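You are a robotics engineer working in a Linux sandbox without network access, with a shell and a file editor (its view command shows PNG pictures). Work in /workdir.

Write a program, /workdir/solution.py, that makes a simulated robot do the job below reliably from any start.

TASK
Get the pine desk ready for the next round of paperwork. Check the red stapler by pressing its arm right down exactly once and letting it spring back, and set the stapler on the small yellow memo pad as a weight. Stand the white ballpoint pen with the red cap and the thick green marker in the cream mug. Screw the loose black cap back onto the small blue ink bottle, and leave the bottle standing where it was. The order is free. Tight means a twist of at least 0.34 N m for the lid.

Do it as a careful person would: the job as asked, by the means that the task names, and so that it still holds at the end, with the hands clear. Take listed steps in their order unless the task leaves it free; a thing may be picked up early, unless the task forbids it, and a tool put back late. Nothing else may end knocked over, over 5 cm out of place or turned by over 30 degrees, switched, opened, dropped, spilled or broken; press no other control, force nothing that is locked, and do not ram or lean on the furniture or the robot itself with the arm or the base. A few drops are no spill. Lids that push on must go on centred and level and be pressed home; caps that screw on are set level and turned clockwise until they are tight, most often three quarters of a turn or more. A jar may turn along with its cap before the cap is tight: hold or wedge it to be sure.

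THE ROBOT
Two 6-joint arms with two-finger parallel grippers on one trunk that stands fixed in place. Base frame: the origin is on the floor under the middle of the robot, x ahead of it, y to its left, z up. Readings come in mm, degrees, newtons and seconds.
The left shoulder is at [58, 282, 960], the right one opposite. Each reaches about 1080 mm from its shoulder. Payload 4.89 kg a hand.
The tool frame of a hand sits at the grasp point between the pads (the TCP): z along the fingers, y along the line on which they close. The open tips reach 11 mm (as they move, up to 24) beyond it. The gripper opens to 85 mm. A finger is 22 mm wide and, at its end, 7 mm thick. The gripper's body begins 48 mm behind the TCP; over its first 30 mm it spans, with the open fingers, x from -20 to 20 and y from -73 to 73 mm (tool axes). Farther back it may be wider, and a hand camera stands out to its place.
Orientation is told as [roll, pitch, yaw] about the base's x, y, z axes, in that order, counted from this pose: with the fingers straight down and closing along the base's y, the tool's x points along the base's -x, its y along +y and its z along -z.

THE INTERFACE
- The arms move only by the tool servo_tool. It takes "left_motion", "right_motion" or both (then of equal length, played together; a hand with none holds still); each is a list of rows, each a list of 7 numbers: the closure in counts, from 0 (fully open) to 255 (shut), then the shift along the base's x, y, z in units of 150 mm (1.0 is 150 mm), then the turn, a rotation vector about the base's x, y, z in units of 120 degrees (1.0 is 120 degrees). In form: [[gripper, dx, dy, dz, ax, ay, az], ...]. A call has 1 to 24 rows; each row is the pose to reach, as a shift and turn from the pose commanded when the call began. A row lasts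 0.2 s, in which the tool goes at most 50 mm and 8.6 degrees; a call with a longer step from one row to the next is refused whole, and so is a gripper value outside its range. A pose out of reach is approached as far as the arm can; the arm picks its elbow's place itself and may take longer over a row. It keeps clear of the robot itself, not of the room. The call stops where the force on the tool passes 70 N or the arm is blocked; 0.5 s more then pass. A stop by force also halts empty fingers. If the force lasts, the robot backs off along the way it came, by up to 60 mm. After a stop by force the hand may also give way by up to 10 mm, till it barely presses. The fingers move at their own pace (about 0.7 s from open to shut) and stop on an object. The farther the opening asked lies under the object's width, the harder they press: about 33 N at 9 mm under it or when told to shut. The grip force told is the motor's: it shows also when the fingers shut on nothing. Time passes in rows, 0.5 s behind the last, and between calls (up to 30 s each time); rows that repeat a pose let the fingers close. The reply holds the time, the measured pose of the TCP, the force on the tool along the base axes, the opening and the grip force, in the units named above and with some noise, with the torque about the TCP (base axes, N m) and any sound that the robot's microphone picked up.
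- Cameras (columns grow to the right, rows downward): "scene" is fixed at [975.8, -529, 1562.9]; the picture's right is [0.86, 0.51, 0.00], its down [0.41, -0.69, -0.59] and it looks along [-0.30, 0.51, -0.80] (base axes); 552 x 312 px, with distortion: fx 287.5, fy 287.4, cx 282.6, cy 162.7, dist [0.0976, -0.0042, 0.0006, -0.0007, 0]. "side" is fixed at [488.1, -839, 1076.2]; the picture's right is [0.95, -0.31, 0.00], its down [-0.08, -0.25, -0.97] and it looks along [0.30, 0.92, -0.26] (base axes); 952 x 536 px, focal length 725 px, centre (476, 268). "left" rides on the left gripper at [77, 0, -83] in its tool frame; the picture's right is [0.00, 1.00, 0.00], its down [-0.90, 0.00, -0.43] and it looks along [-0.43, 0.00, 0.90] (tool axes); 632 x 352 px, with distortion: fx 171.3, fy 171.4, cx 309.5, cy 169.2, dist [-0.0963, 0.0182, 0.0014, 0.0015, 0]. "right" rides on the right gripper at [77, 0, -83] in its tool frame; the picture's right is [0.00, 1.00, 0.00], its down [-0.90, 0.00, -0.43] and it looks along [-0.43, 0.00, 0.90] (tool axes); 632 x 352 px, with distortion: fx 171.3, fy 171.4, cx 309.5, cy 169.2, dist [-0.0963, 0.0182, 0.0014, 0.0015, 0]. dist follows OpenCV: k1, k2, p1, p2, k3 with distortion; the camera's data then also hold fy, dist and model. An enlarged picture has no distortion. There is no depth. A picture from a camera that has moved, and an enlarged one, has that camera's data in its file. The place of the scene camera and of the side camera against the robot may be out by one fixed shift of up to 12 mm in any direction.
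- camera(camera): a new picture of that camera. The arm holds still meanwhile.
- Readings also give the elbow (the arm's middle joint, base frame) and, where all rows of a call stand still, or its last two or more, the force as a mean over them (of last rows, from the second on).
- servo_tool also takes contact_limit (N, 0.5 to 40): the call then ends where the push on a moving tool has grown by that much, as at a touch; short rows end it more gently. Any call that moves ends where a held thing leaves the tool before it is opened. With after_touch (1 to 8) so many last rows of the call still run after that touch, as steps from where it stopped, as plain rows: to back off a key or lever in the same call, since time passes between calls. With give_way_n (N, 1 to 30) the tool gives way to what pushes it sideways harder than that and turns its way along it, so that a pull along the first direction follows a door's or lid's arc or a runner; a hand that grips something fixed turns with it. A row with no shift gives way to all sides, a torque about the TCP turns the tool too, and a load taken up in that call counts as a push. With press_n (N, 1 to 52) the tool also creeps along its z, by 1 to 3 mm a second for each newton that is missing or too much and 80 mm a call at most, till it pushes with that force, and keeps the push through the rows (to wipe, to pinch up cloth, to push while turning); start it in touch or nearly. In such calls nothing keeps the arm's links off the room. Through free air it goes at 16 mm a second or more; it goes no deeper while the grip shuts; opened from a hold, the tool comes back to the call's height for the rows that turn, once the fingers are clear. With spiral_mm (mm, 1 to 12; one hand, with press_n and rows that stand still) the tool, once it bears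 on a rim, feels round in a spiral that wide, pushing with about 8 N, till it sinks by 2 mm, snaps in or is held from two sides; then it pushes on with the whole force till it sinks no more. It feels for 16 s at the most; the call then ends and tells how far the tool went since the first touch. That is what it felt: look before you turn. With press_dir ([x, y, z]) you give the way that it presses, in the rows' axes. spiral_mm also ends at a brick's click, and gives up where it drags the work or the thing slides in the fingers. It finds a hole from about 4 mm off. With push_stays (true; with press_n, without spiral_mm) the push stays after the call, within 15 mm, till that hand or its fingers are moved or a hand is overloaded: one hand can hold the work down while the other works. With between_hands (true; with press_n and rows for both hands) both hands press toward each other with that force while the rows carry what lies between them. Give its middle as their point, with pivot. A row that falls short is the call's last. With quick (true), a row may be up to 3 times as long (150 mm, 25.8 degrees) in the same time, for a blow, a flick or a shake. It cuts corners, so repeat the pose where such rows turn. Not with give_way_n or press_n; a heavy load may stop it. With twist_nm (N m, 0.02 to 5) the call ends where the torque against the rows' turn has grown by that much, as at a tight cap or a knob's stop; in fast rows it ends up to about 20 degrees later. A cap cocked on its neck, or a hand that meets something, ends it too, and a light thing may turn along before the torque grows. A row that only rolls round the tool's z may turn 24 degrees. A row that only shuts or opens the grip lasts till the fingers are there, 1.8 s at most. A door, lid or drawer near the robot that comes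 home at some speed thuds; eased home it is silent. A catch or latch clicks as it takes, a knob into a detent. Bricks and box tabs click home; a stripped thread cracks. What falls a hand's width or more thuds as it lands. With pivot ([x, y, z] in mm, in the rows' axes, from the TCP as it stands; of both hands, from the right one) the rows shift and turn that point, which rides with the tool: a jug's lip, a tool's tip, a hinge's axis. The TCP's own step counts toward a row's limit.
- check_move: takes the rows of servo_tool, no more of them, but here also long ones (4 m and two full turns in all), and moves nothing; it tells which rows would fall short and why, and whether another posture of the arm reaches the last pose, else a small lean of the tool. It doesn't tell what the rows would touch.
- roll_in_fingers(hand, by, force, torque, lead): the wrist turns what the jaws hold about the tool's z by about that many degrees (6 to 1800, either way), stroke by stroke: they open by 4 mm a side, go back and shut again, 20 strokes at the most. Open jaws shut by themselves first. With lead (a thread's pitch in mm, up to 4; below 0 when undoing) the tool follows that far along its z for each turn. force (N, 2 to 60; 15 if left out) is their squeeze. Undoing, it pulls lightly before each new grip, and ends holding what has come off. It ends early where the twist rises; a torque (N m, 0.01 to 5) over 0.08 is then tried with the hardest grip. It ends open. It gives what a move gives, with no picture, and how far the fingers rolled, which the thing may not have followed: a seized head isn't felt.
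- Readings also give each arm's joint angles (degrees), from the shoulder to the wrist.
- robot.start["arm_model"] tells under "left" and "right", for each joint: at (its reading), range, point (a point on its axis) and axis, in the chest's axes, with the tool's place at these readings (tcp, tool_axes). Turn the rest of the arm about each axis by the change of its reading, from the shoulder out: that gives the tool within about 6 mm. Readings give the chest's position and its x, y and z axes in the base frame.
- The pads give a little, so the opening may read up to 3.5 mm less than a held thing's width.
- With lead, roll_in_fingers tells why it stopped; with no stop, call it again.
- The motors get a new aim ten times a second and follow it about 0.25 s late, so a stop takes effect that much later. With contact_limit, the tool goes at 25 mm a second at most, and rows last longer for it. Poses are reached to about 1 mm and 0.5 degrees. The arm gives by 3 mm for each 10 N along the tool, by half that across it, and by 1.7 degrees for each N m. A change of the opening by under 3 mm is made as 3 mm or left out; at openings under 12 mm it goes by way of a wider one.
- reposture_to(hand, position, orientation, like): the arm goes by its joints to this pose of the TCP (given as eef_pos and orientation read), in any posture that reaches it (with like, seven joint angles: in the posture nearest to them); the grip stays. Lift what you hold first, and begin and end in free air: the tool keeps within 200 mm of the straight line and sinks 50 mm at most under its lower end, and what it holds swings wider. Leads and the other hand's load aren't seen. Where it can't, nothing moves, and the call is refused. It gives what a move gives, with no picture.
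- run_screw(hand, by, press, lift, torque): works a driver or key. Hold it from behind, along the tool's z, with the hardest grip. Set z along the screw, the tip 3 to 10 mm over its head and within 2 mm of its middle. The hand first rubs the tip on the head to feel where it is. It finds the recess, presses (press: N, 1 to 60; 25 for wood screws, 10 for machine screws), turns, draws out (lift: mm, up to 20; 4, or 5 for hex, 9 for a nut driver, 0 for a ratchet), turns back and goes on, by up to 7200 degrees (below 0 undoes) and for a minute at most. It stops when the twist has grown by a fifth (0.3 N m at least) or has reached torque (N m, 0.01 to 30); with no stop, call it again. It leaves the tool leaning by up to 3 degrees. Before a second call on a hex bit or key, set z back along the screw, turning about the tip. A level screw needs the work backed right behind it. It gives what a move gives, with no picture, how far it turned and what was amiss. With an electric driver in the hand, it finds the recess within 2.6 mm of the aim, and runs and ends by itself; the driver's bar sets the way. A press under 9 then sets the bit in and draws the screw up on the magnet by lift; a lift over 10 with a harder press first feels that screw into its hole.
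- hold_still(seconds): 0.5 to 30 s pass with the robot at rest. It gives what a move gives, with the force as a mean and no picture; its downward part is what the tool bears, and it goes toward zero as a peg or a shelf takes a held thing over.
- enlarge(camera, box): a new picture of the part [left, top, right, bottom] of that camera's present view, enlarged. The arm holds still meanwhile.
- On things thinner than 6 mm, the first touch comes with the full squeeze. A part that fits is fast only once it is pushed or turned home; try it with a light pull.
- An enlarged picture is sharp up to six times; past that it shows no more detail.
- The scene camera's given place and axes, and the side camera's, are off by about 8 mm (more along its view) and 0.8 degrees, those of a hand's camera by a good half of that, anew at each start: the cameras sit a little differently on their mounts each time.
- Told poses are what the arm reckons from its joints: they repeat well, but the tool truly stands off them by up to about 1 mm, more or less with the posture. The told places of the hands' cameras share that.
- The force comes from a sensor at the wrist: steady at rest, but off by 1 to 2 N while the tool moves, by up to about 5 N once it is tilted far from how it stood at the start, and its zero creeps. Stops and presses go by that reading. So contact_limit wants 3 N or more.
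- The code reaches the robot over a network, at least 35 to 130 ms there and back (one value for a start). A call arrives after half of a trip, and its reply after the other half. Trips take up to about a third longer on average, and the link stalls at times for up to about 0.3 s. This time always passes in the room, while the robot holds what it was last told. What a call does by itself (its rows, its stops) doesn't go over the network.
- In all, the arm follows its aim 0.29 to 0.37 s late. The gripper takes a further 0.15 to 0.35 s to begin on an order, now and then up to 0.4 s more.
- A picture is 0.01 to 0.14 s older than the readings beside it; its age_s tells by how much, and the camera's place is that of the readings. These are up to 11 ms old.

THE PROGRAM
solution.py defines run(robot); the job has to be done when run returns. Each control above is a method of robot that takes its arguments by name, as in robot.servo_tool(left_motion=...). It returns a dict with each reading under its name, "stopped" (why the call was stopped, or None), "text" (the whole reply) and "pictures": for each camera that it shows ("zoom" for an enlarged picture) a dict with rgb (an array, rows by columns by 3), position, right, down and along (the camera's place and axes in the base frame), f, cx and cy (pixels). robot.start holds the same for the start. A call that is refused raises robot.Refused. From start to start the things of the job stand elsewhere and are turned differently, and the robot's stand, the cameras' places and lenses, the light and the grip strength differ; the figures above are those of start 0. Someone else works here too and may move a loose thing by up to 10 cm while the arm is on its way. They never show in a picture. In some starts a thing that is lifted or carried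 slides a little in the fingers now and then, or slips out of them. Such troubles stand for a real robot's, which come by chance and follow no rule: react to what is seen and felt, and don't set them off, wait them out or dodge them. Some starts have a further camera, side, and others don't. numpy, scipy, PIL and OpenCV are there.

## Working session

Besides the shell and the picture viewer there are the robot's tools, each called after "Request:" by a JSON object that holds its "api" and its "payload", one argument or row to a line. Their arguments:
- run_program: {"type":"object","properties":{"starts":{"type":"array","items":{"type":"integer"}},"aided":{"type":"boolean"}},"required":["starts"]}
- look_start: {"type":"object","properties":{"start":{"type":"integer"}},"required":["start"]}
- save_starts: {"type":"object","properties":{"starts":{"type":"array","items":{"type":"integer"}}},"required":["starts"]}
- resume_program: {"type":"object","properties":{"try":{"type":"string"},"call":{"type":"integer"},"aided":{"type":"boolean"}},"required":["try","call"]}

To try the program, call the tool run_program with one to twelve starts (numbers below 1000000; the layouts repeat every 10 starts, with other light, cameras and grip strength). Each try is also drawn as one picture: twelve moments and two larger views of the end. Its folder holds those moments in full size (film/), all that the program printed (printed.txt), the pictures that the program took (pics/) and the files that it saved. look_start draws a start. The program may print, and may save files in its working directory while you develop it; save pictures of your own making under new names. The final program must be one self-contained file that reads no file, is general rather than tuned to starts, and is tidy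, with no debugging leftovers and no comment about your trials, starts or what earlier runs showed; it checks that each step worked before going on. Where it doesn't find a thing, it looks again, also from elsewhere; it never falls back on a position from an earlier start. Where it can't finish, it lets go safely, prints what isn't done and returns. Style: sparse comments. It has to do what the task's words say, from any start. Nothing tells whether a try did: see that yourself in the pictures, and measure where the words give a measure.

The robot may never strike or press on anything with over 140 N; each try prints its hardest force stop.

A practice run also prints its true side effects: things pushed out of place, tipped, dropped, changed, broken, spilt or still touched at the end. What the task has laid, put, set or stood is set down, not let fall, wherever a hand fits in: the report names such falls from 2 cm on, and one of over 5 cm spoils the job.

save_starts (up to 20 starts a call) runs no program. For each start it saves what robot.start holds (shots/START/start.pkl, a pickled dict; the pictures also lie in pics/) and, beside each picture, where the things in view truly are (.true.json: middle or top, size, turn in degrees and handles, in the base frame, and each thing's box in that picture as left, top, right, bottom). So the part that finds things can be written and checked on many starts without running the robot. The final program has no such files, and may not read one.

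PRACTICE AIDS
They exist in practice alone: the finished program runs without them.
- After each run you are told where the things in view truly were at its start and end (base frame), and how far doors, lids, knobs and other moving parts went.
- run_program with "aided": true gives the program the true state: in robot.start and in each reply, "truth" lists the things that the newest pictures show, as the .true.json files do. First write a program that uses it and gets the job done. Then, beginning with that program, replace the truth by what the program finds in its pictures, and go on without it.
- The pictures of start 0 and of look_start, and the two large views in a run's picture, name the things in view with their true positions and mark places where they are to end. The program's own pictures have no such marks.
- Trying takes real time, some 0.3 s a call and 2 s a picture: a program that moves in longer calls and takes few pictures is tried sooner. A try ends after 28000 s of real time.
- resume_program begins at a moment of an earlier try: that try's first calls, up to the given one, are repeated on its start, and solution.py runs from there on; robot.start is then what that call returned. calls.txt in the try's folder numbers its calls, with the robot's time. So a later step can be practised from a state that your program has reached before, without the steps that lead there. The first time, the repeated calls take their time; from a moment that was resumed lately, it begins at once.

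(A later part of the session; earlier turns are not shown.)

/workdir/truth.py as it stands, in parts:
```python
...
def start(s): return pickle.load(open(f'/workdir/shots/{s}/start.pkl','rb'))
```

View /workdir/v/all_scene.png

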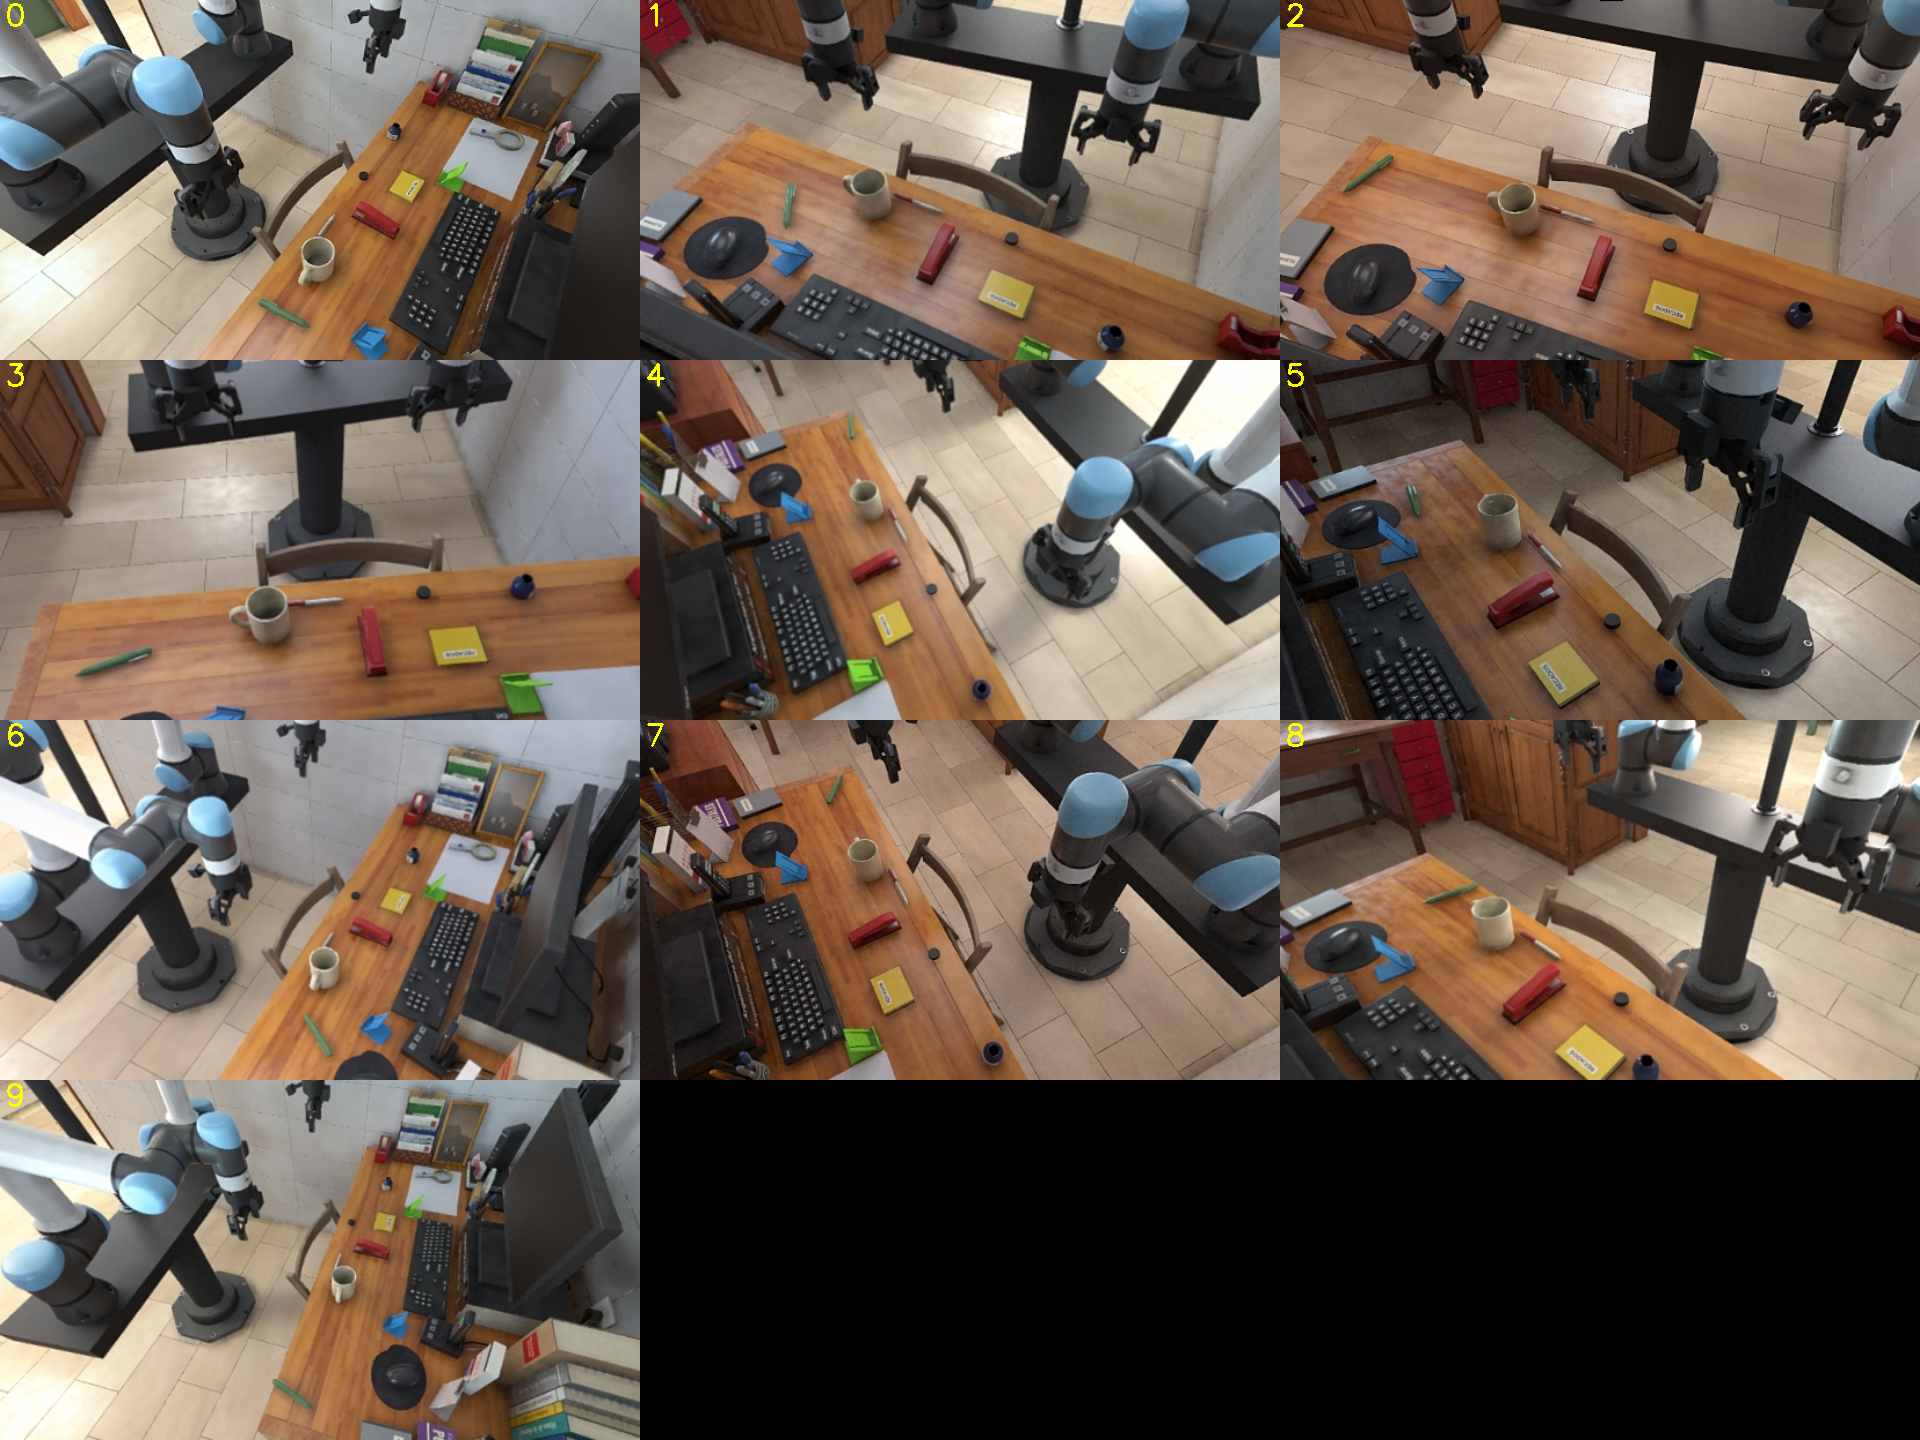

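View /workdir/v/all_side.png

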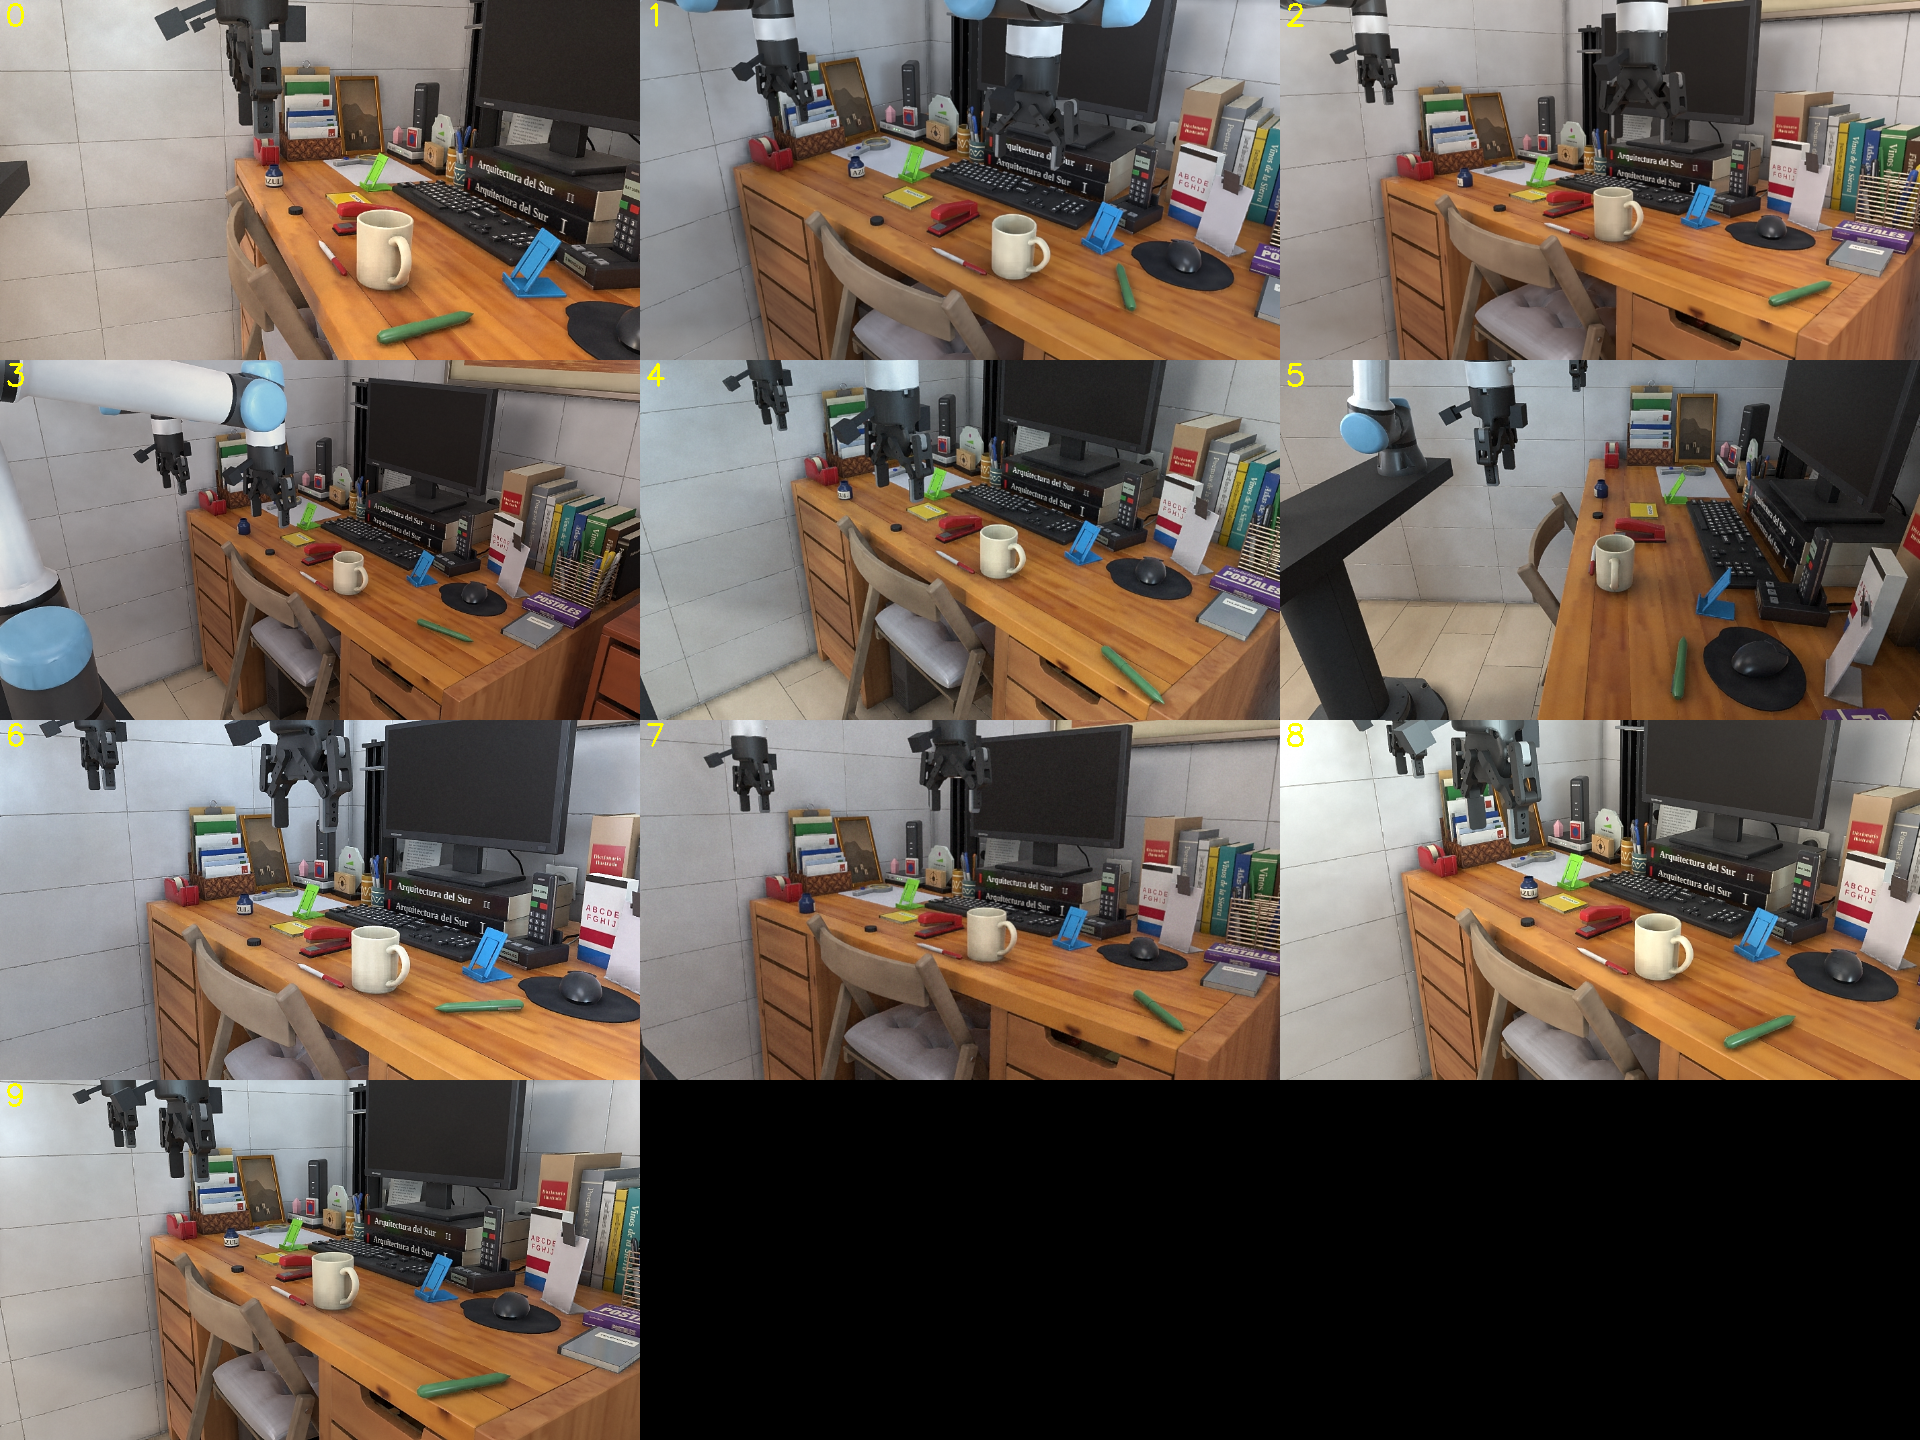

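```bash
cd /workdir; mkdir -p dev; cat > dev/base.py <<'E'
import pickle
import numpy as np, cv2
from scipy.spatial.transform import Rotation as Rot
DOWN = np.diag([-1.0, 1.0, -1.0])
UP=np.array([0,0,1.0])
def rot(axis, deg):
    axis=np.asarray(axis,float)
    return Rot.from_rotvec(axis/np.linalg.norm(axis)*np.radians(deg)).as_matrix()
def ori(r,p,y): return Rot.from_euler('xyz',[r,p,y],degrees=True).as_matrix()@DOWN
PICS=[]
class Hand:
    def __init__(s,robot,side,grip=0):
        s.robot=robot; s.side=side; s.grip=grip; s.read(robot.start)
    def read(s,r):
        s.r=r
        s.p=np.array(r[s.side+'_eef_pos'],float); s.R=ori(*r[s.side+'_orientation'])
        s.f=np.array(r[s.side+'_contact_force']); s.m=np.array(r[s.side+'_moment']); s.w=r[s.side+'_width']; s.q=r[s.side+'_joint angles']
        return r
    def show(s,tag=''):
        r=s.r
        extra=[l for l in r['text'].split('\n') if not l.startswith(('left_','right_','chest','clock'))]
        print(tag,r['clock'],s.p,r[s.side+'_orientation'],'F',s.f,'M',s.m,'w',s.w,r[s.side+'_finger_force'],r['stopped'],extra)
    def rows(s,rows,**k):
        return s.read(s.robot.servo_tool(**{s.side+'_motion':[[float(v) for v in r] for r in rows]},**k))
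    def go(s,p=None,R=None,step=45,turn=8,**k):
        p=s.p if p is None else np.array(p,float); R=s.R if R is None else R
        while True:
            d=p-s.p; v=np.degrees(Rot.from_matrix(R@s.R.T).as_rotvec())
            n=int(max(1,np.ceil(np.linalg.norm(d)/step),np.ceil(np.linalg.norm(v)/turn)))
            r=s.rows([[s.grip,*(d*i/n/150),*(v*i/n/120)] for i in range(1,min(n,24)+1)],**k)
            if n<=24 or r['stopped']: return r
    def jaw(s,g):
        s.grip=g; return s.rows([[g,0,0,0,0,0,0]])
    def pic(s,tag=''):
        r=s.read(s.robot.camera(camera=s.side)); p=dict(r['pictures'][s.side],tag=tag,side=s.side,p=s.p,R=s.R,truth=r.get('truth')); PICS.append(p); return p
def proj(c,P):
    d=np.asarray(P,float)-c['position']; x=d@c['right']/(d@c['along']); y=d@c['down']/(d@c['along'])
    if 'dist' in c:
        k1,k2,p1,p2,k3=c['dist']; r2=x*x+y*y; g=1+k1*r2+k2*r2*r2
        x,y=x*g+2*p1*x*y+p2*(r2+2*x*x),y*g+p1*(r2+2*y*y)+2*p2*x*y
    return np.stack([c['f']*x+c['cx'],c.get('fy',c['f'])*y+c['cy']],-1)
def zoom(robot,cam,c,P,rad,tag=''):
    u,v=proj(c,P); h=c['f']*rad/np.linalg.norm(np.array(P)-c['position'])
    H,W=c['rgb'].shape[:2]
    box=[int(max(0,u-h)),int(max(0,v-h)),int(min(W,u+h)),int(min(H,v+h))]
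    try: r=robot.enlarge(camera=cam,box=box)
    except robot.Refused as e: print('refused',box,e); return
    z=dict(r['pictures']['zoom'],tag=tag,side=cam); PICS.append(z)
    print(tag,box,{k:(v if k!='rgb' else v.shape) for k,v in z.items()}); return z
def things(r): return {t['name']+('_top' if 'top' in t else ''):t for t in r['truth']}
def dump(): pickle.dump(PICS,open('pics.pkl','wb'))
E
cat > dev/e1.py <<'E'
def run(robot):
    import os; print(os.getcwd())
    T=things(robot.start); print(list(T))
    L,R=Hand(robot,'left'),Hand(robot,'right')
    side=robot.start['pictures']['side']
    R.go([680,-250,900],ori(0,0,-18)); R.show()
    zoom(robot,'side',side,R.p+[0,0,90],130,'g0')
    R.go(R=ori(0,0,72)); R.show()
    zoom(robot,'side',side,R.p+[0,0,90],130,'g90')
    for g in (50,100,150,200,230,255):
        R.jaw(g); R.show(g)
        if g in(150,255): zoom(robot,'side',side,R.p+[0,0,90],130,'g90')
    R.pic('shut')
    R.jaw(0)
    R.go([650,-350,1000],ori(0,0,0))
    for n,rad in (('ink bottle',45),('lid',40),('stapler',90)):
        c=np.array(T[n]['centre'])
        L.go(c+[-20,0,100],ori(0,-10,0)); L.show(n)
        p=L.pic(n); zoom(robot,'left',p,c,rad,n)
    c=np.array(T['stapler']['centre'])
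    L.go(c+[0,60,90],rot(UP,-90)@ori(0,-35,0)); L.show()
    p=L.pic('st side'); zoom(robot,'left',p,c,90,'st side')
    L.go([650,250,1000],ori(0,0,0))
    zoom(robot,'side',side,T['ink bottle']['centre'],50,'bottle side')
    dump()
E
cat dev/base.py dev/e1.py > solution.py
```

```text
(no output)
```

Request:
{"api": "run_program", "payload": {
  "starts": [0],
  "aided": true
}}

```text
start 0: the program crashed; ended at 14 s after 13 calls; force stops 0; side effects: none; picture: runs/002_start0/film.png
truly, at the start (base frame, mm): stapler arm middle [843.0, -35.0, 784.0], turned to -0.0 degrees (shut 0.0, open 7.0); stapler middle [849.0, -35.0, 765.0], turned -92.0 degrees; memo pad middle [874.0, 134.0, 752.0], turned -92.0 degrees; ballpoint pen middle [736.0, -140.0, 752.0], turned 88.0 degrees; mug top [783.0, -233.0, 755.0], turned -92.0 degrees; marker middle [777.0, -373.0, 755.0], turned 96.0 degrees; ink bottle middle [748.0, 312.0, 774.0], turned -30.0 degrees; mug middle [782.0, -251.0, 795.0], turned -92.0 degrees; lid middle [743.0, 98.0, 753.0], turned -92.0 degrees; green phone stand back rest middle [981.0, 218.0, 798.0], turned to 27.0 degrees (shut 10.0, open 84.0); green phone stand middle [982.0, 218.0, 755.0], turned -92.0 degrees; tape dispenser middle [790.0, 601.0, 779.0], turned 178.0 degrees; blue phone stand back rest middle [975.0, -324.0, 798.0], turned to 27.0 degrees (shut 10.0, open 84.0); tape roll middle [791.0, 638.0, 787.0], turned -92.0 degrees
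truly, at the end (base frame, mm): stapler arm middle [843.0, -35.0, 784.0], turned to -0.0 degrees (shut 0.0, open 7.0); stapler middle [849.0, -35.0, 765.0], turned -92.0 degrees; memo pad middle [874.0, 134.0, 752.0], turned -92.0 degrees; ballpoint pen middle [736.0, -140.0, 752.0], turned 88.0 degrees; mug top [783.0, -233.0, 755.0], turned -92.0 degrees; marker middle [777.0, -373.0, 755.0], turned 96.0 degrees; ink bottle middle [748.0, 312.0, 774.0], turned -30.0 degrees; mug middle [782.0, -251.0, 795.0], turned -92.0 degrees; blue phone stand back rest middle [975.0, -324.0, 798.0], turned to 27.0 degrees (shut 10.0, open 84.0); lid middle [743.0, 98.0, 753.0], turned -92.0 degrees; blue phone stand middle [975.0, -324.0, 755.0], turned -107.0 degrees; keyboard number pad zero key middle [1012.0, -188.0, 768.0], slid to -0.0 (shut 0.0, open 3.0); keyboard right key middle [1013.0, -153.0, 768.0], slid to -0.0 (shut 0.0, open 3.0); keyboard number pad three key middle [1030.0, -226.0, 768.0], slid to -0.0 (shut 0.0, open 3.0); keyboard number pad two key middle [1031.0, -207.0, 768.0], slid to -0.0 (shut 0.0, open 3.0); keyboard down key middle [1014.0, -134.0, 768.0], slid to -0.0 (shut 0.0, open 3.0)
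truly, parts that move: stapler arm turns from 0 (shut) to 7 (open) degrees: -0 at the start, -0 to -0 on the way, -0 at the end; green phone stand back rest turns from 10 (shut) to 84 (open) degrees: 27 at the start, 27 to 27 on the way, 27 at the end; blue phone stand back rest turns from 10 (shut) to 84 (open) degrees: 27 at the start, 27 to 27 on the way, 27 at the end; keyboard number pad zero key slides from 0 (shut) to 3 (open) mm: -0 at the start, -0 to -0 on the way, -0 at the end; keyboard right key slides from 0 (shut) to 3 (open) mm: -0 at the start, -0 to -0 on the way, -0 at the end; keyboard number pad three key slides from 0 (shut) to 3 (open) mm: -0 at the start, -0 to -0 on the way, -0 at the end; keyboard number pad two key slides from 0 (shut) to 3 (open) mm: -0 at the start, -0 to -0 on the way, -0 at the end; keyboard down key slides from 0 (shut) to 3 (open) mm: -0 at the start, -0 to -0 on the way, -0 at the end
.9169, -0.2602]), 'f': 1290.8, 'cx': 482.2, 'cy': 430.9, 'age_s': 0.096, 'rgb': (536, 952, 3), 'tag': 'g90', 'side': 'side'}
50 6.5 [ 680.1 -249.6  900.2] [0.0, -0.2, 72.1] F [-0.4 -0.2  0.2] M [ 0.04 -0.08 -0.01] w 68.2 0.1 None ["right joints allow a turn about the tool's z of: [240.0, -100.0]"]
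100 7.8 [ 680.1 -249.6  900.2] [0.0, -0.2, 72.1] F [-0.4 -0.1  0.4] M [ 0.02 -0.07 -0.01] w 52.5 0.0 None ["right joints allow a turn about the tool's z of: [240.0, -100.0]"]
150 9.4 [ 680.1 -249.6  900.2] [0.0, -0.2, 72.1] F [-0.4 -0.5  0.4] M [ 0.07 -0.06 -0.01] w 35.3 0.1 None ["right joints allow a turn about the tool's z of: [240.0, -100.0]"]
g90 [322, 26, 623, 327] {'position': array([ 488.1, -839. , 1076.2]), 'right': array([ 0.9496, -0.3135,  0.    ]), 'down': array([-0.0816, -0.2471, -0.9655]), 'along': array([ 0.3027,  0.9169, -0.2602]), 'f': 1290.8, 'cx': 482.2, 'cy': 430.9, 'age_s': 0.092, 'rgb': (536, 952, 3), 'tag': 'g90', 'side': 'side'}
200 11.0 [ 680.1 -249.6  900.2] [0.0, -0.2, 72.1] F [-0.5 -0.2  0.2] M [ 0.03 -0.08 -0.01] w 18.5 0.1 None ["right joints allow a turn about the tool's z of: [240.0, -100.0]"]
230 12.2 [ 680.1 -249.6  900.2] [0.0, -0.2, 72.1] F [-0.3 -0.3  0.3] M [ 0.04 -0.06 -0.01] w 8.8 0.0 None ["right joints allow a turn about the tool's z of: [240.0, -100.0]"]
255 13.6 [ 680.1 -249.6  900.2] [0.0, -0.2, 72.1] F [-0.4 -0.3  0.4] M [ 0.06 -0.07 -0.01] w 0.0 26.6 None ["right joints allow a turn about the tool's z of: [240.0, -100.0]"]
g90 [322, 26, 623, 327] {'position': array([ 488.1, -839. , 1076.2]), 'right': array([ 0.9496, -0.3135,  0.    ]), 'down': array([-0.0816, -0.2471, -0.9655]), 'along': array([ 0.3027,  0.9169, -0.2602]), 'f': 1290.8, 'cx': 482.2, 'cy': 430.9, 'age_s': 0.097, 'rgb': (536, 952, 3), 'tag': 'g90', 'side': 'side'}
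Traceback (most recent call last):
  File "solution.py", line 64, in run
    R.pic('shut')
    ~~~~~^^^^^^^^
  File "solution.py", line 35, in pic
    r=s.read(s.robot.camera(camera=s.side)); p=dict(r['pictures'][s.side],tag=tag,side=s.side,p=s.p,R=s.R,truth=r.get('truth')); PICS.append(p); return p
  File "solution.py", line 16, in read
    s.p=np.array(r[s.side+'_eef_pos'],float); s.R=ori(*r[s.side+'_orientation'])
                 ~^^^^^^^^^^^^^^^^^^^
KeyError: 'right_eef_pos'
```

```bash
cd /workdir; ls runs/002_start0 runs/002_start0/pics; sed -i "s/r=s.read(s.robot.camera(camera=s.side))/r=s.robot.camera(camera=s.side)/" dev/base.py
cat >> dev/base.py <<'E'
_log=open('log.txt','w')
import builtins
def print(*a): builtins.print(*a,file=_log,flush=True)
E
cat dev/base.py dev/e1.py > solution.py
```

```text
runs/002_start0:
calls.txt
film
film.png
pics
printed.txt
solution.py

runs/002_start0/pics:
000_left.json
000_left.png
000_right.json
000_right.png
000_scene.json
000_scene.png
000_side.json
000_side.png
002_zoom.json
002_zoom.png
004_zoom.json
004_zoom.png
009_zoom.json
009_zoom.png
014_zoom.json
014_zoom.png
015_right.json
015_right.png
```

Request:
{"api": "run_program", "payload": {
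  "starts": [0],
  "aided": true
}}

```text
start 0: the program ran to its end; ended at 31 s after 29 calls; force stops 0; side effects: none; picture: runs/003_start0/film.png
truly, at the start (base frame, mm): stapler arm middle [843.0, -35.0, 784.0], turned to -0.0 degrees (shut 0.0, open 7.0); stapler middle [849.0, -35.0, 765.0], turned -92.0 degrees; memo pad middle [874.0, 134.0, 752.0], turned -92.0 degrees; ballpoint pen middle [736.0, -140.0, 752.0], turned 88.0 degrees; mug top [783.0, -233.0, 755.0], turned -92.0 degrees; marker middle [777.0, -373.0, 755.0], turned 96.0 degrees; ink bottle middle [748.0, 312.0, 774.0], turned -30.0 degrees; mug middle [782.0, -251.0, 795.0], turned -92.0 degrees; lid middle [743.0, 98.0, 753.0], turned -92.0 degrees; green phone stand back rest middle [981.0, 218.0, 798.0], turned to 27.0 degrees (shut 10.0, open 84.0); green phone stand middle [982.0, 218.0, 755.0], turned -92.0 degrees; tape dispenser middle [790.0, 601.0, 779.0], turned 178.0 degrees; blue phone stand back rest middle [975.0, -324.0, 798.0], turned to 27.0 degrees (shut 10.0, open 84.0); tape roll middle [791.0, 638.0, 787.0], turned -92.0 degrees
truly, at the end (base frame, mm): stapler arm middle [843.0, -35.0, 784.0], turned to -0.0 degrees (shut 0.0, open 7.0); stapler middle [849.0, -35.0, 765.0], turned -92.0 degrees; memo pad middle [874.0, 134.0, 752.0], turned -92.0 degrees; ballpoint pen middle [736.0, -140.0, 752.0], turned 88.0 degrees; mug top [783.0, -233.0, 755.0], turned -92.0 degrees; marker middle [777.0, -373.0, 755.0], turned 96.0 degrees; ink bottle middle [748.0, 312.0, 774.0], turned -30.0 degrees; mug middle [782.0, -251.0, 795.0], turned -92.0 degrees; lid middle [743.0, 98.0, 753.0], turned -92.0 degrees; blue phone stand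 back rest middle [975.0, -324.0, 798.0], turned to 27.0 degrees (shut 10.0, open 84.0); green phone stand back rest middle [981.0, 218.0, 798.0], turned to 27.0 degrees (shut 10.0, open 84.0); blue phone stand middle [975.0, -324.0, 755.0], turned -107.0 degrees; green phone stand middle [982.0, 218.0, 755.0], turned -92.0 degrees; tape dispenser middle [790.0, 601.0, 779.0], turned 178.0 degrees; mouse middle [1011.0, -470.0, 769.0], turned -67.0 degrees; mouse pad middle [1001.0, -470.0, 750.0], turned -92.0 degrees
truly, parts that move: stapler arm turns from 0 (shut) to 7 (open) degrees: -0 at the start, -0 to -0 on the way, -0 at the end; green phone stand back rest turns from 10 (shut) to 84 (open) degrees: 27 at the start, 27 to 27 on the way, 27 at the end; blue phone stand back rest turns from 10 (shut) to 84 (open) degrees: 27 at the start, 27 to 27 on the way, 27 at the end; keyboard number pad zero key slides from 0 (shut) to 3 (open) mm: -0 at the start, -0 to -0 on the way, -0 at the end; keyboard right key slides from 0 (shut) to 3 (open) mm: -0 at the start, -0 to -0 on the way, -0 at the end; keyboard number pad three key slides from 0 (shut) to 3 (open) mm: -0 at the start, -0 to -0 on the way, -0 at the end; keyboard number pad two key slides from 0 (shut) to 3 (open) mm: -0 at the start, -0 to -0 on the way, -0 at the end; keyboard down key slides from 0 (shut) to 3 (open) mm: -0 at the start, -0 to -0 on the way, -0 at the end
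```

```bash
cd /workdir; cut -c1-250 runs/003_start0/log.txt | tail -9; cat runs/003_start0/printed.txt; python3 -c "
import pickle,cv2,numpy as np
P=pickle.load(open('runs/003_start0/pics.pkl','rb'))
for i,p in enumerate(P): print(i,p['tag'],p['rgb'].shape,p['f'],p['cx'],p['cy'])
import sys; sys.path.insert(0,'dev'); import os; os.chdir('v')
from base import proj,ori
ims=[]
for i,yaw in ((0,-18),(1,72),(2,72),(3,72)):
    im=cv2.convertScaleAbs(P[i]['rgb'],alpha=1.3); R=ori(0,0,yaw); o=np.array([680,-250,900.])
    for a in range(-120,121,20):
        for z in range(-200,21,20):
            t=[a,0,z] if i==0 else [0,a,z]
            u=proj(P[i],o+R@t); cv2.circle(im,(int(u[0]),int(u[1])),3 if a%100==0 and z%100==0 else 1,(255,0,0),-1)
    ims.append(im[:,200:760])
cv2.imwrite('a.png',np.vstack([np.hstack(ims[:2]),np.hstack(ims[2:])])[...,::-1])
ims=[cv2.resize(p['rgb'],(632,352)) for p in P[4:]]; ims+=[ims[0]*0]*2
cv2.imwrite('b.png',np.vstack([np.hstack(ims[i:i+3]) for i in range(0,12,3)])[...,::-1])
"
```

```text
ink bottle 20.1 [728.2 312.3 874.9] [0.0, -9.8, -0.1] F [ 0.1 -0.2  0.8] M [0.01 0.04 0.02] w 85.0 0.0 None ["left joints allow a turn about the tool's z of: [170.0, -170.0]"]
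ink bottle [271, 123, 347, 200] {'position': array([638.4, 311.6, 942.8]), 'right': array([0.001 , 1.    , 0.0011]), 'down': array([ 0.815 , -0.0015,  0.5795]), 'along': array([ 5.795e-01,  3.000e-04, -8.150e-01]), 'f': 773.8, 'cx': 318.2, 'cy': 211.
lid 22.1 [722.3  98.1 852. ] [0.2, -10.4, 0.0] F [-0.4 -0.9  0.4] M [ 0.12 -0.03  0.05] w 85.0 0.1 None ["left joints allow a turn about the tool's z of: [190.0, -150.0]"]
lid [275, 127, 343, 196] {'position': array([632.3,  97.5, 919.7]), 'right': array([-2.0e-04,  1.0e+00,  2.8e-03]), 'down': array([ 0.8099, -0.0015,  0.5865]), 'along': array([ 0.5865,  0.0024, -0.8099]), 'f': 863.4, 'cx': 318.9, 'cy': 215.0, 'age_s'
stapler 24.1 [828.7 -35.  864.9] [-0.1, -9.9, 0.0] F [ 0.6 -1.   0.5] M [0.15 0.11 0.02] w 85.0 0.1 None ["left joints allow a turn about the tool's z of: [190.0, -150.0]"]
stapler [233, 85, 386, 238] {'position': array([739.3, -35.5, 933.6]), 'right': array([-5.0e-04,  1.0e+00, -2.8e-03]), 'down': array([0.8142, 0.002 , 0.5805]), 'along': array([ 0.5805, -0.0019, -0.8142]), 'f': 377.3, 'cx': 316.4, 'cy': 194.4, 'age_s'
 27.6 [850.   25.  855.1] [-0.2, -35.1, -89.7] F [ 1.2 -0.2  0.9] M [ 0.08  0.09 -0.1 ] w 85.0 0.1 None ["left joints allow a turn about the tool's z of: [90.0, -250.0]"]
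st side [233, 81, 384, 231] {'position': array([848.9, 135.6, 879. ]), 'right': array([ 1.    ,  0.0056, -0.0031]), 'down': array([ 0.0055, -0.4921,  0.8705]), 'along': array([ 0.0034, -0.8705, -0.4921]), 'f': 384.7, 'cx': 319.0, 'cy': 208.1, 'age_s'
bottle side [378, 229, 437, 289] {'position': array([ 488.1, -839. , 1076.2]), 'right': array([ 0.9496, -0.3135,  0.    ]), 'down': array([-0.0816, -0.2471, -0.9655]), 'along': array([ 0.3027,  0.9169, -0.2602]), 'f': 6475.6, 'cx': 1087.9, 'cy': 348.
0 g0 (536, 952, 3) 1290.8 482.2 430.9
1 g90 (536, 952, 3) 1290.8 482.2 430.9
2 g90 (536, 952, 3) 1290.8 482.2 430.9
3 g90 (536, 952, 3) 1290.8 482.2 430.9
4 shut (352, 632, 3) 171.3 309.5 169.2
5 ink bottle (352, 632, 3) 171.3 309.5 169.2
6 ink bottle (351, 632, 3) 773.8 318.2 211.2
7 lid (352, 632, 3) 171.3 309.5 169.2
8 lid (351, 632, 3) 863.4 318.9 215.0
9 stapler (352, 632, 3) 171.3 309.5 169.2
10 stapler (351, 632, 3) 377.3 316.4 194.4
11 st side (352, 632, 3) 171.3 309.5 169.2
12 st side (351, 632, 3) 384.7 319.0 208.1
13 bottle side (536, 952, 3) 6475.6 1087.9 348.4Traceback (most recent call last):
  File "<string>", line 6, in <module>
    from base import proj,ori
ModuleNotFoundError: No module named 'base'
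```

View /workdir/v/a.png

```text
The path /workdir/v/a.png does not exist. Please provide a valid path.
```

View /workdir/v/b.png

```text
The path /workdir/v/b.png does not exist. Please provide a valid path.
```

```bash
cd /workdir; python3 -c "
import pickle,cv2,numpy as np
P=pickle.load(open('runs/003_start0/pics.pkl','rb'))
import sys; sys.path.insert(0,'/workdir/dev'); import os; os.chdir('v')
from base import proj,ori
ims=[]
for i,yaw in ((0,-18),(1,72),(2,72),(3,72)):
    im=cv2.convertScaleAbs(P[i]['rgb'],alpha=1.3); R=ori(0,0,yaw); o=np.array([680,-250,900.])
    for a in range(-120,121,20):
        for z in range(-200,21,20):
            t=[a,0,z] if i==0 else [0,a,z]
            u=proj(P[i],o+R@t); cv2.circle(im,(int(u[0]),int(u[1])),3 if a%100==0 and z%100==0 else 1,(255,0,0),-1)
    ims.append(im[:,200:760])
cv2.imwrite('a.png',np.vstack([np.hstack(ims[:2]),np.hstack(ims[2:])])[...,::-1])
ims=[cv2.resize(p['rgb'],(632,352)) for p in P[4:]]; ims+=[ims[0]*0]*2
cv2.imwrite('b.png',np.vstack([np.hstack(ims[i:i+3]) for i in range(0,12,3)])[...,::-1])
"
```

```text
(no output)
```

View /workdir/v/a.png

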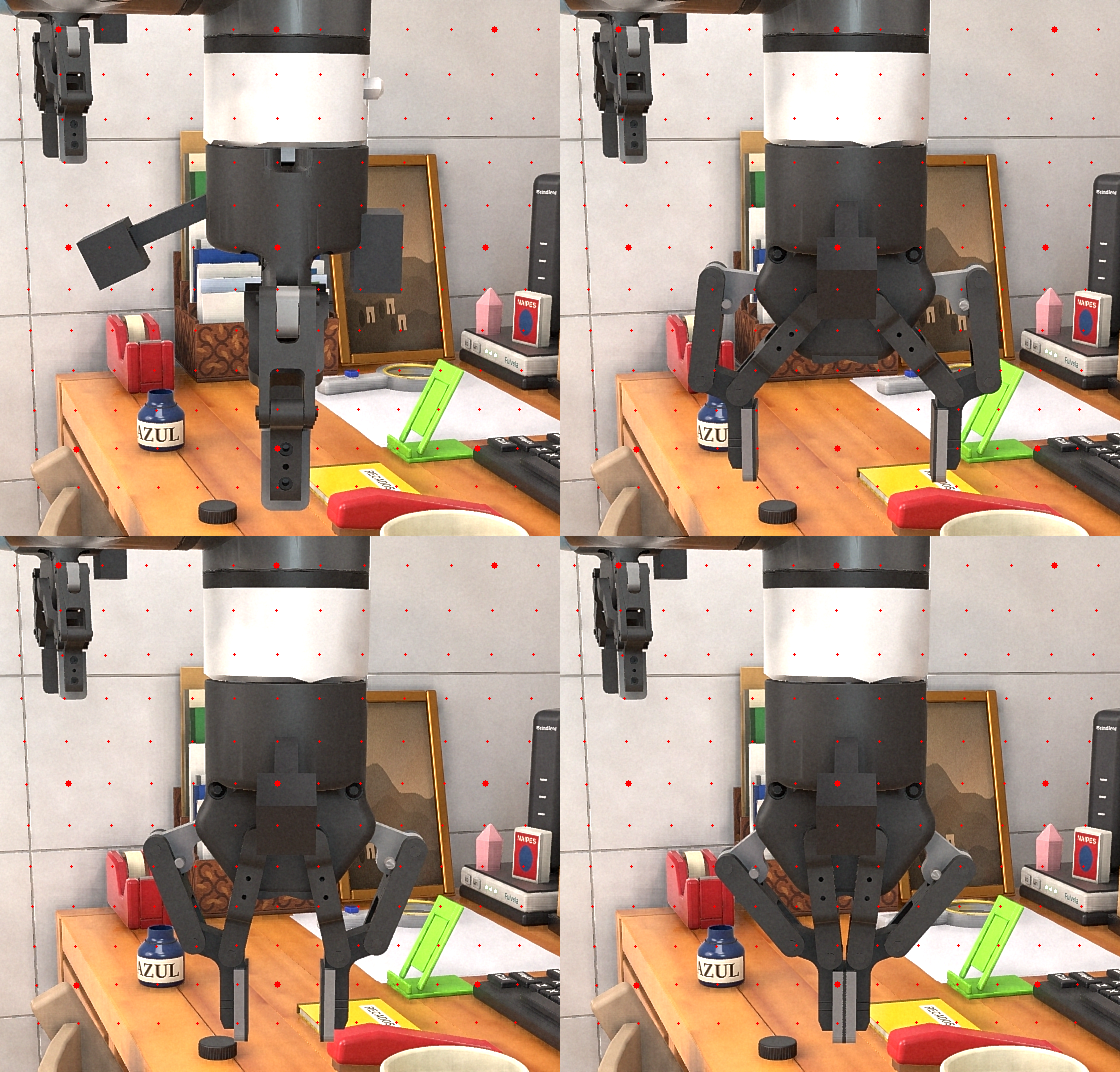

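View /workdir/v/b.png

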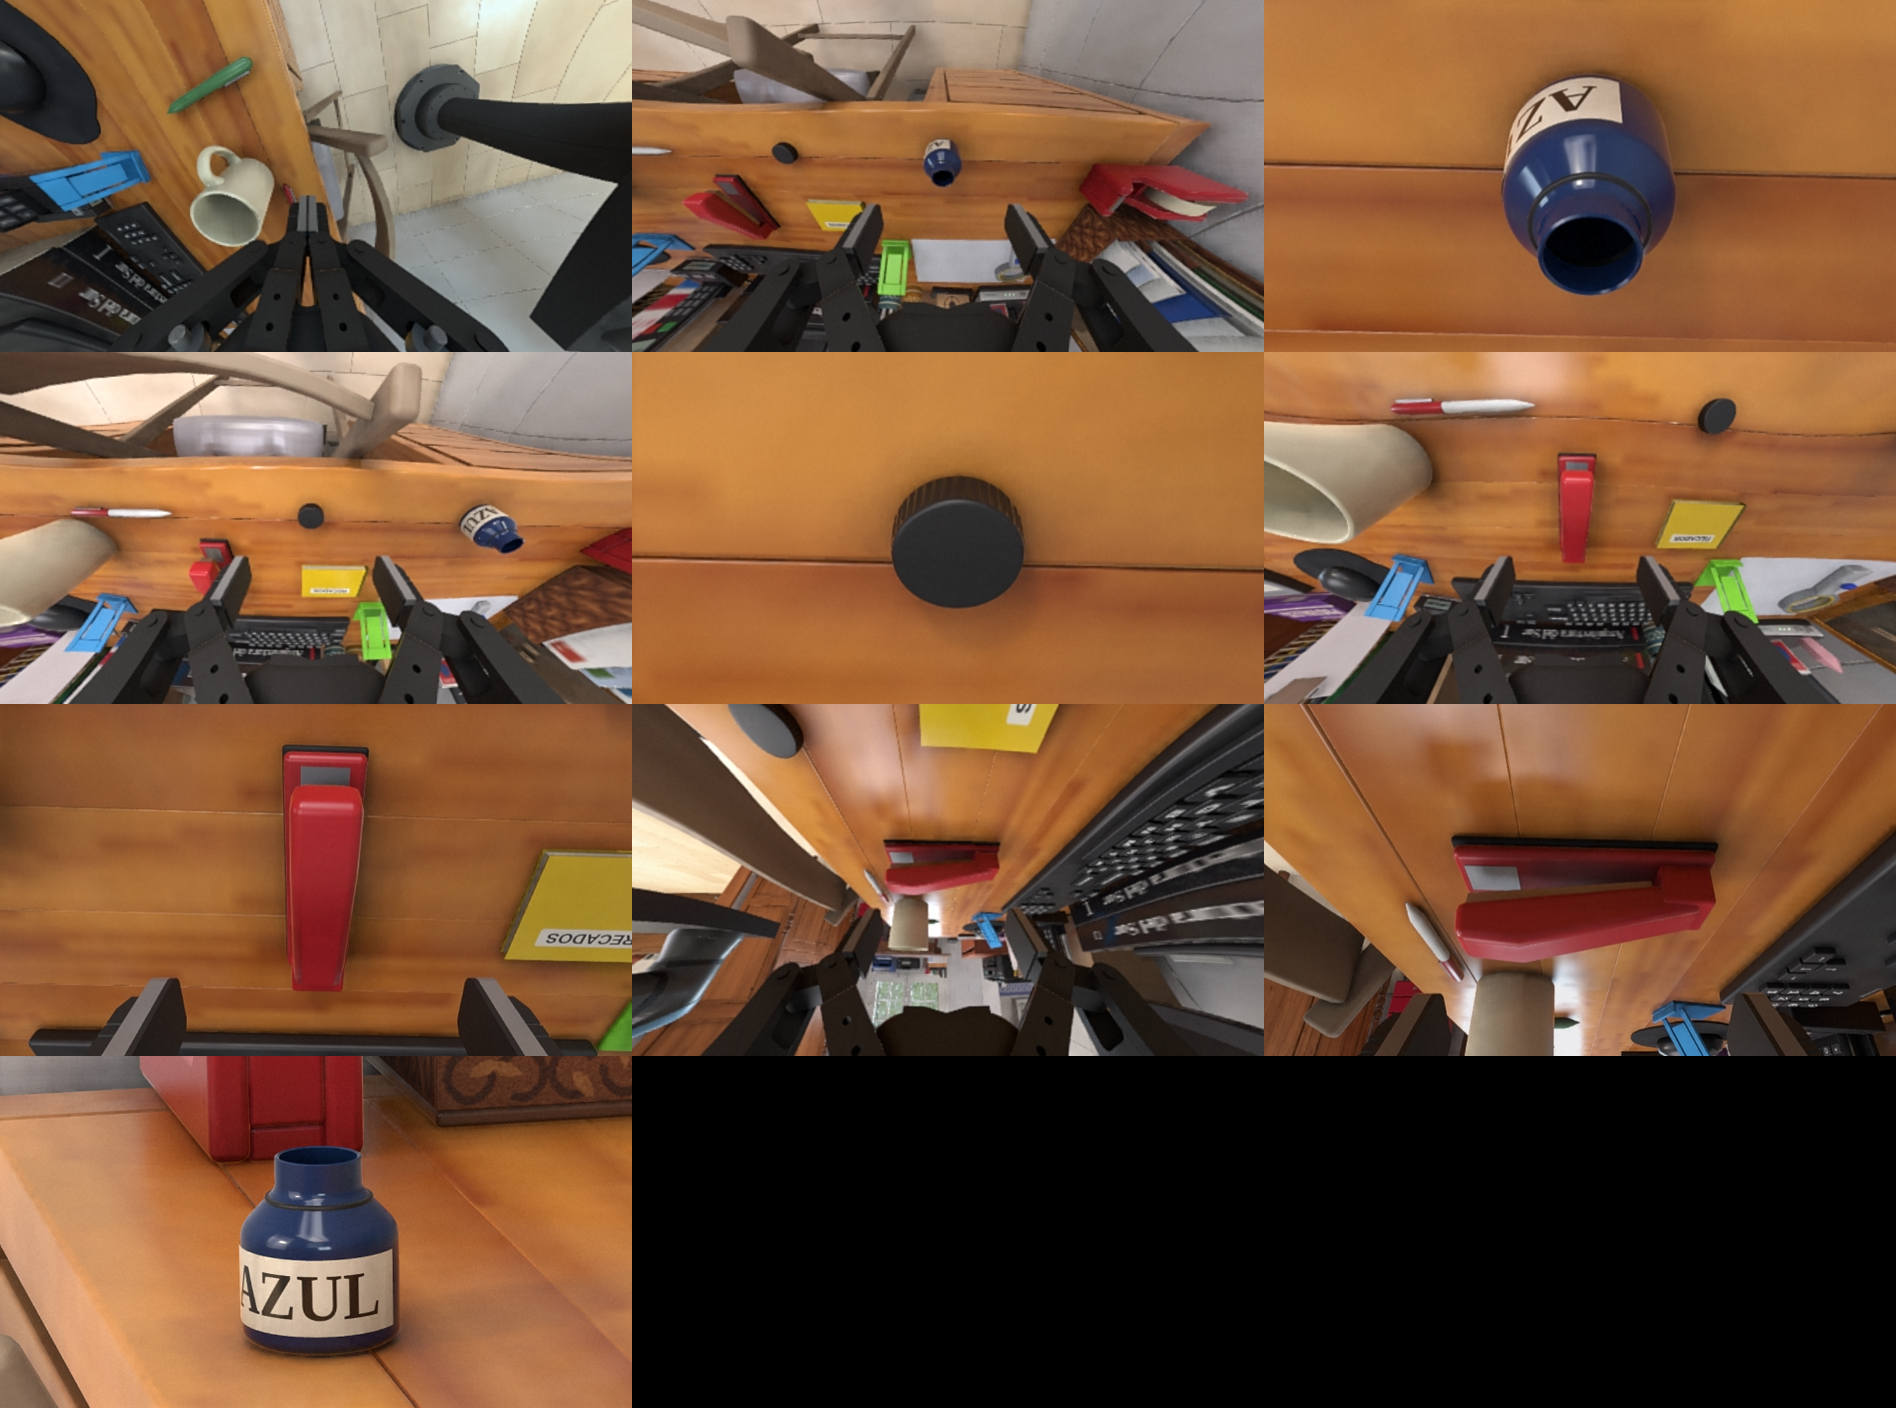

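```bash
cd /workdir; cat >> dev/base.py <<'E'
def cnt(w): return int(round(255-3*w))
def tr(h,*names):
    T=things(h.r); print('     ',[(n,{k:v for k,v in T[n].items() if k not in('name','box','size','handles','moves','axis','pivot','shut_open')}) for n in names if n in T])
def touch(h,dz,lim=3,step=2):
    return h.go(h.p-[0,0,dz],step=step,contact_limit=lim)
E
cat > dev/e2.py <<'E'
def run(robot):
    T=things(robot.start)
    L=Hand(robot,'left')
    lid=np.array(T['lid']['centre']); bot=np.array(T['ink bottle']['centre']); z0=T['lid']['foot_top_z'][0]
    R0=ori(0,0,0)
    for w in (85,60,0,15,30,42):
        L.go([750,200,z0+33],R0); L.jaw(cnt(w)); L.go([750,200,z0+33],R0); touch(L,30); L.show('touch %d'%w)
        if w==42:
            L.read(robot.hold_still(seconds=0.5)); L.show('hold')
            for i in range(3): L.rows([[L.grip,0,0,-1/150,0,0,0]]); L.show('1mm')
    L.go([750,200,z0+60],R0)
    L.go([*lid[:2],z0+60],R0); L.go([*lid[:2],z0+25],R0); L.show('at'); L.jaw(cnt(24)); L.show('grip'); tr(L,'lid')
    L.go([*lid[:2],z0+95],R0); L.show('lift'); tr(L,'lid')
    p=L.pic('held'); zoom(robot,'left',p,L.p-[0,0,20],40,'held')
    L.go([*bot[:2],z0+95],R0);L.go([*bot[:2],z0+83],R0); L.show('over'); tr(L,'lid','ink bottle')
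    p=L.pic('held'); zoom(robot,'left',p,L.p-[0,0,30],50,'over')
    touch(L,20,step=1); L.show('on'); tr(L,'lid','ink bottle')
    side=robot.start['pictures']['side']; zoom(robot,'side',side,bot+[0,0,20],50,'on')
    L.rows([[L.grip,0,0,0,0,0,0]]*3,press_n=10); L.show('press'); tr(L,'lid','ink bottle')
    for k in range(4):
        for j in range(3):
            L.rows([[L.grip,0,0,0,0,0,-10*i/120] for i in range(1,6)],press_n=15,twist_nm=0.3); L.show('turn'); tr(L,'lid','ink bottle')
        L.jaw(cnt(40)); L.show('open'); tr(L,'lid','ink bottle')
        zoom(robot,'side',side,bot+[0,0,20],50,'on')
        L.go([*bot[:2],things(L.r)['lid']['foot_top_z'][0]+25],R0); L.jaw(cnt(21)); L.show('regrip')
    dump()
E
cat dev/base.py dev/e2.py > solution.py
```

```text
(no output)
```

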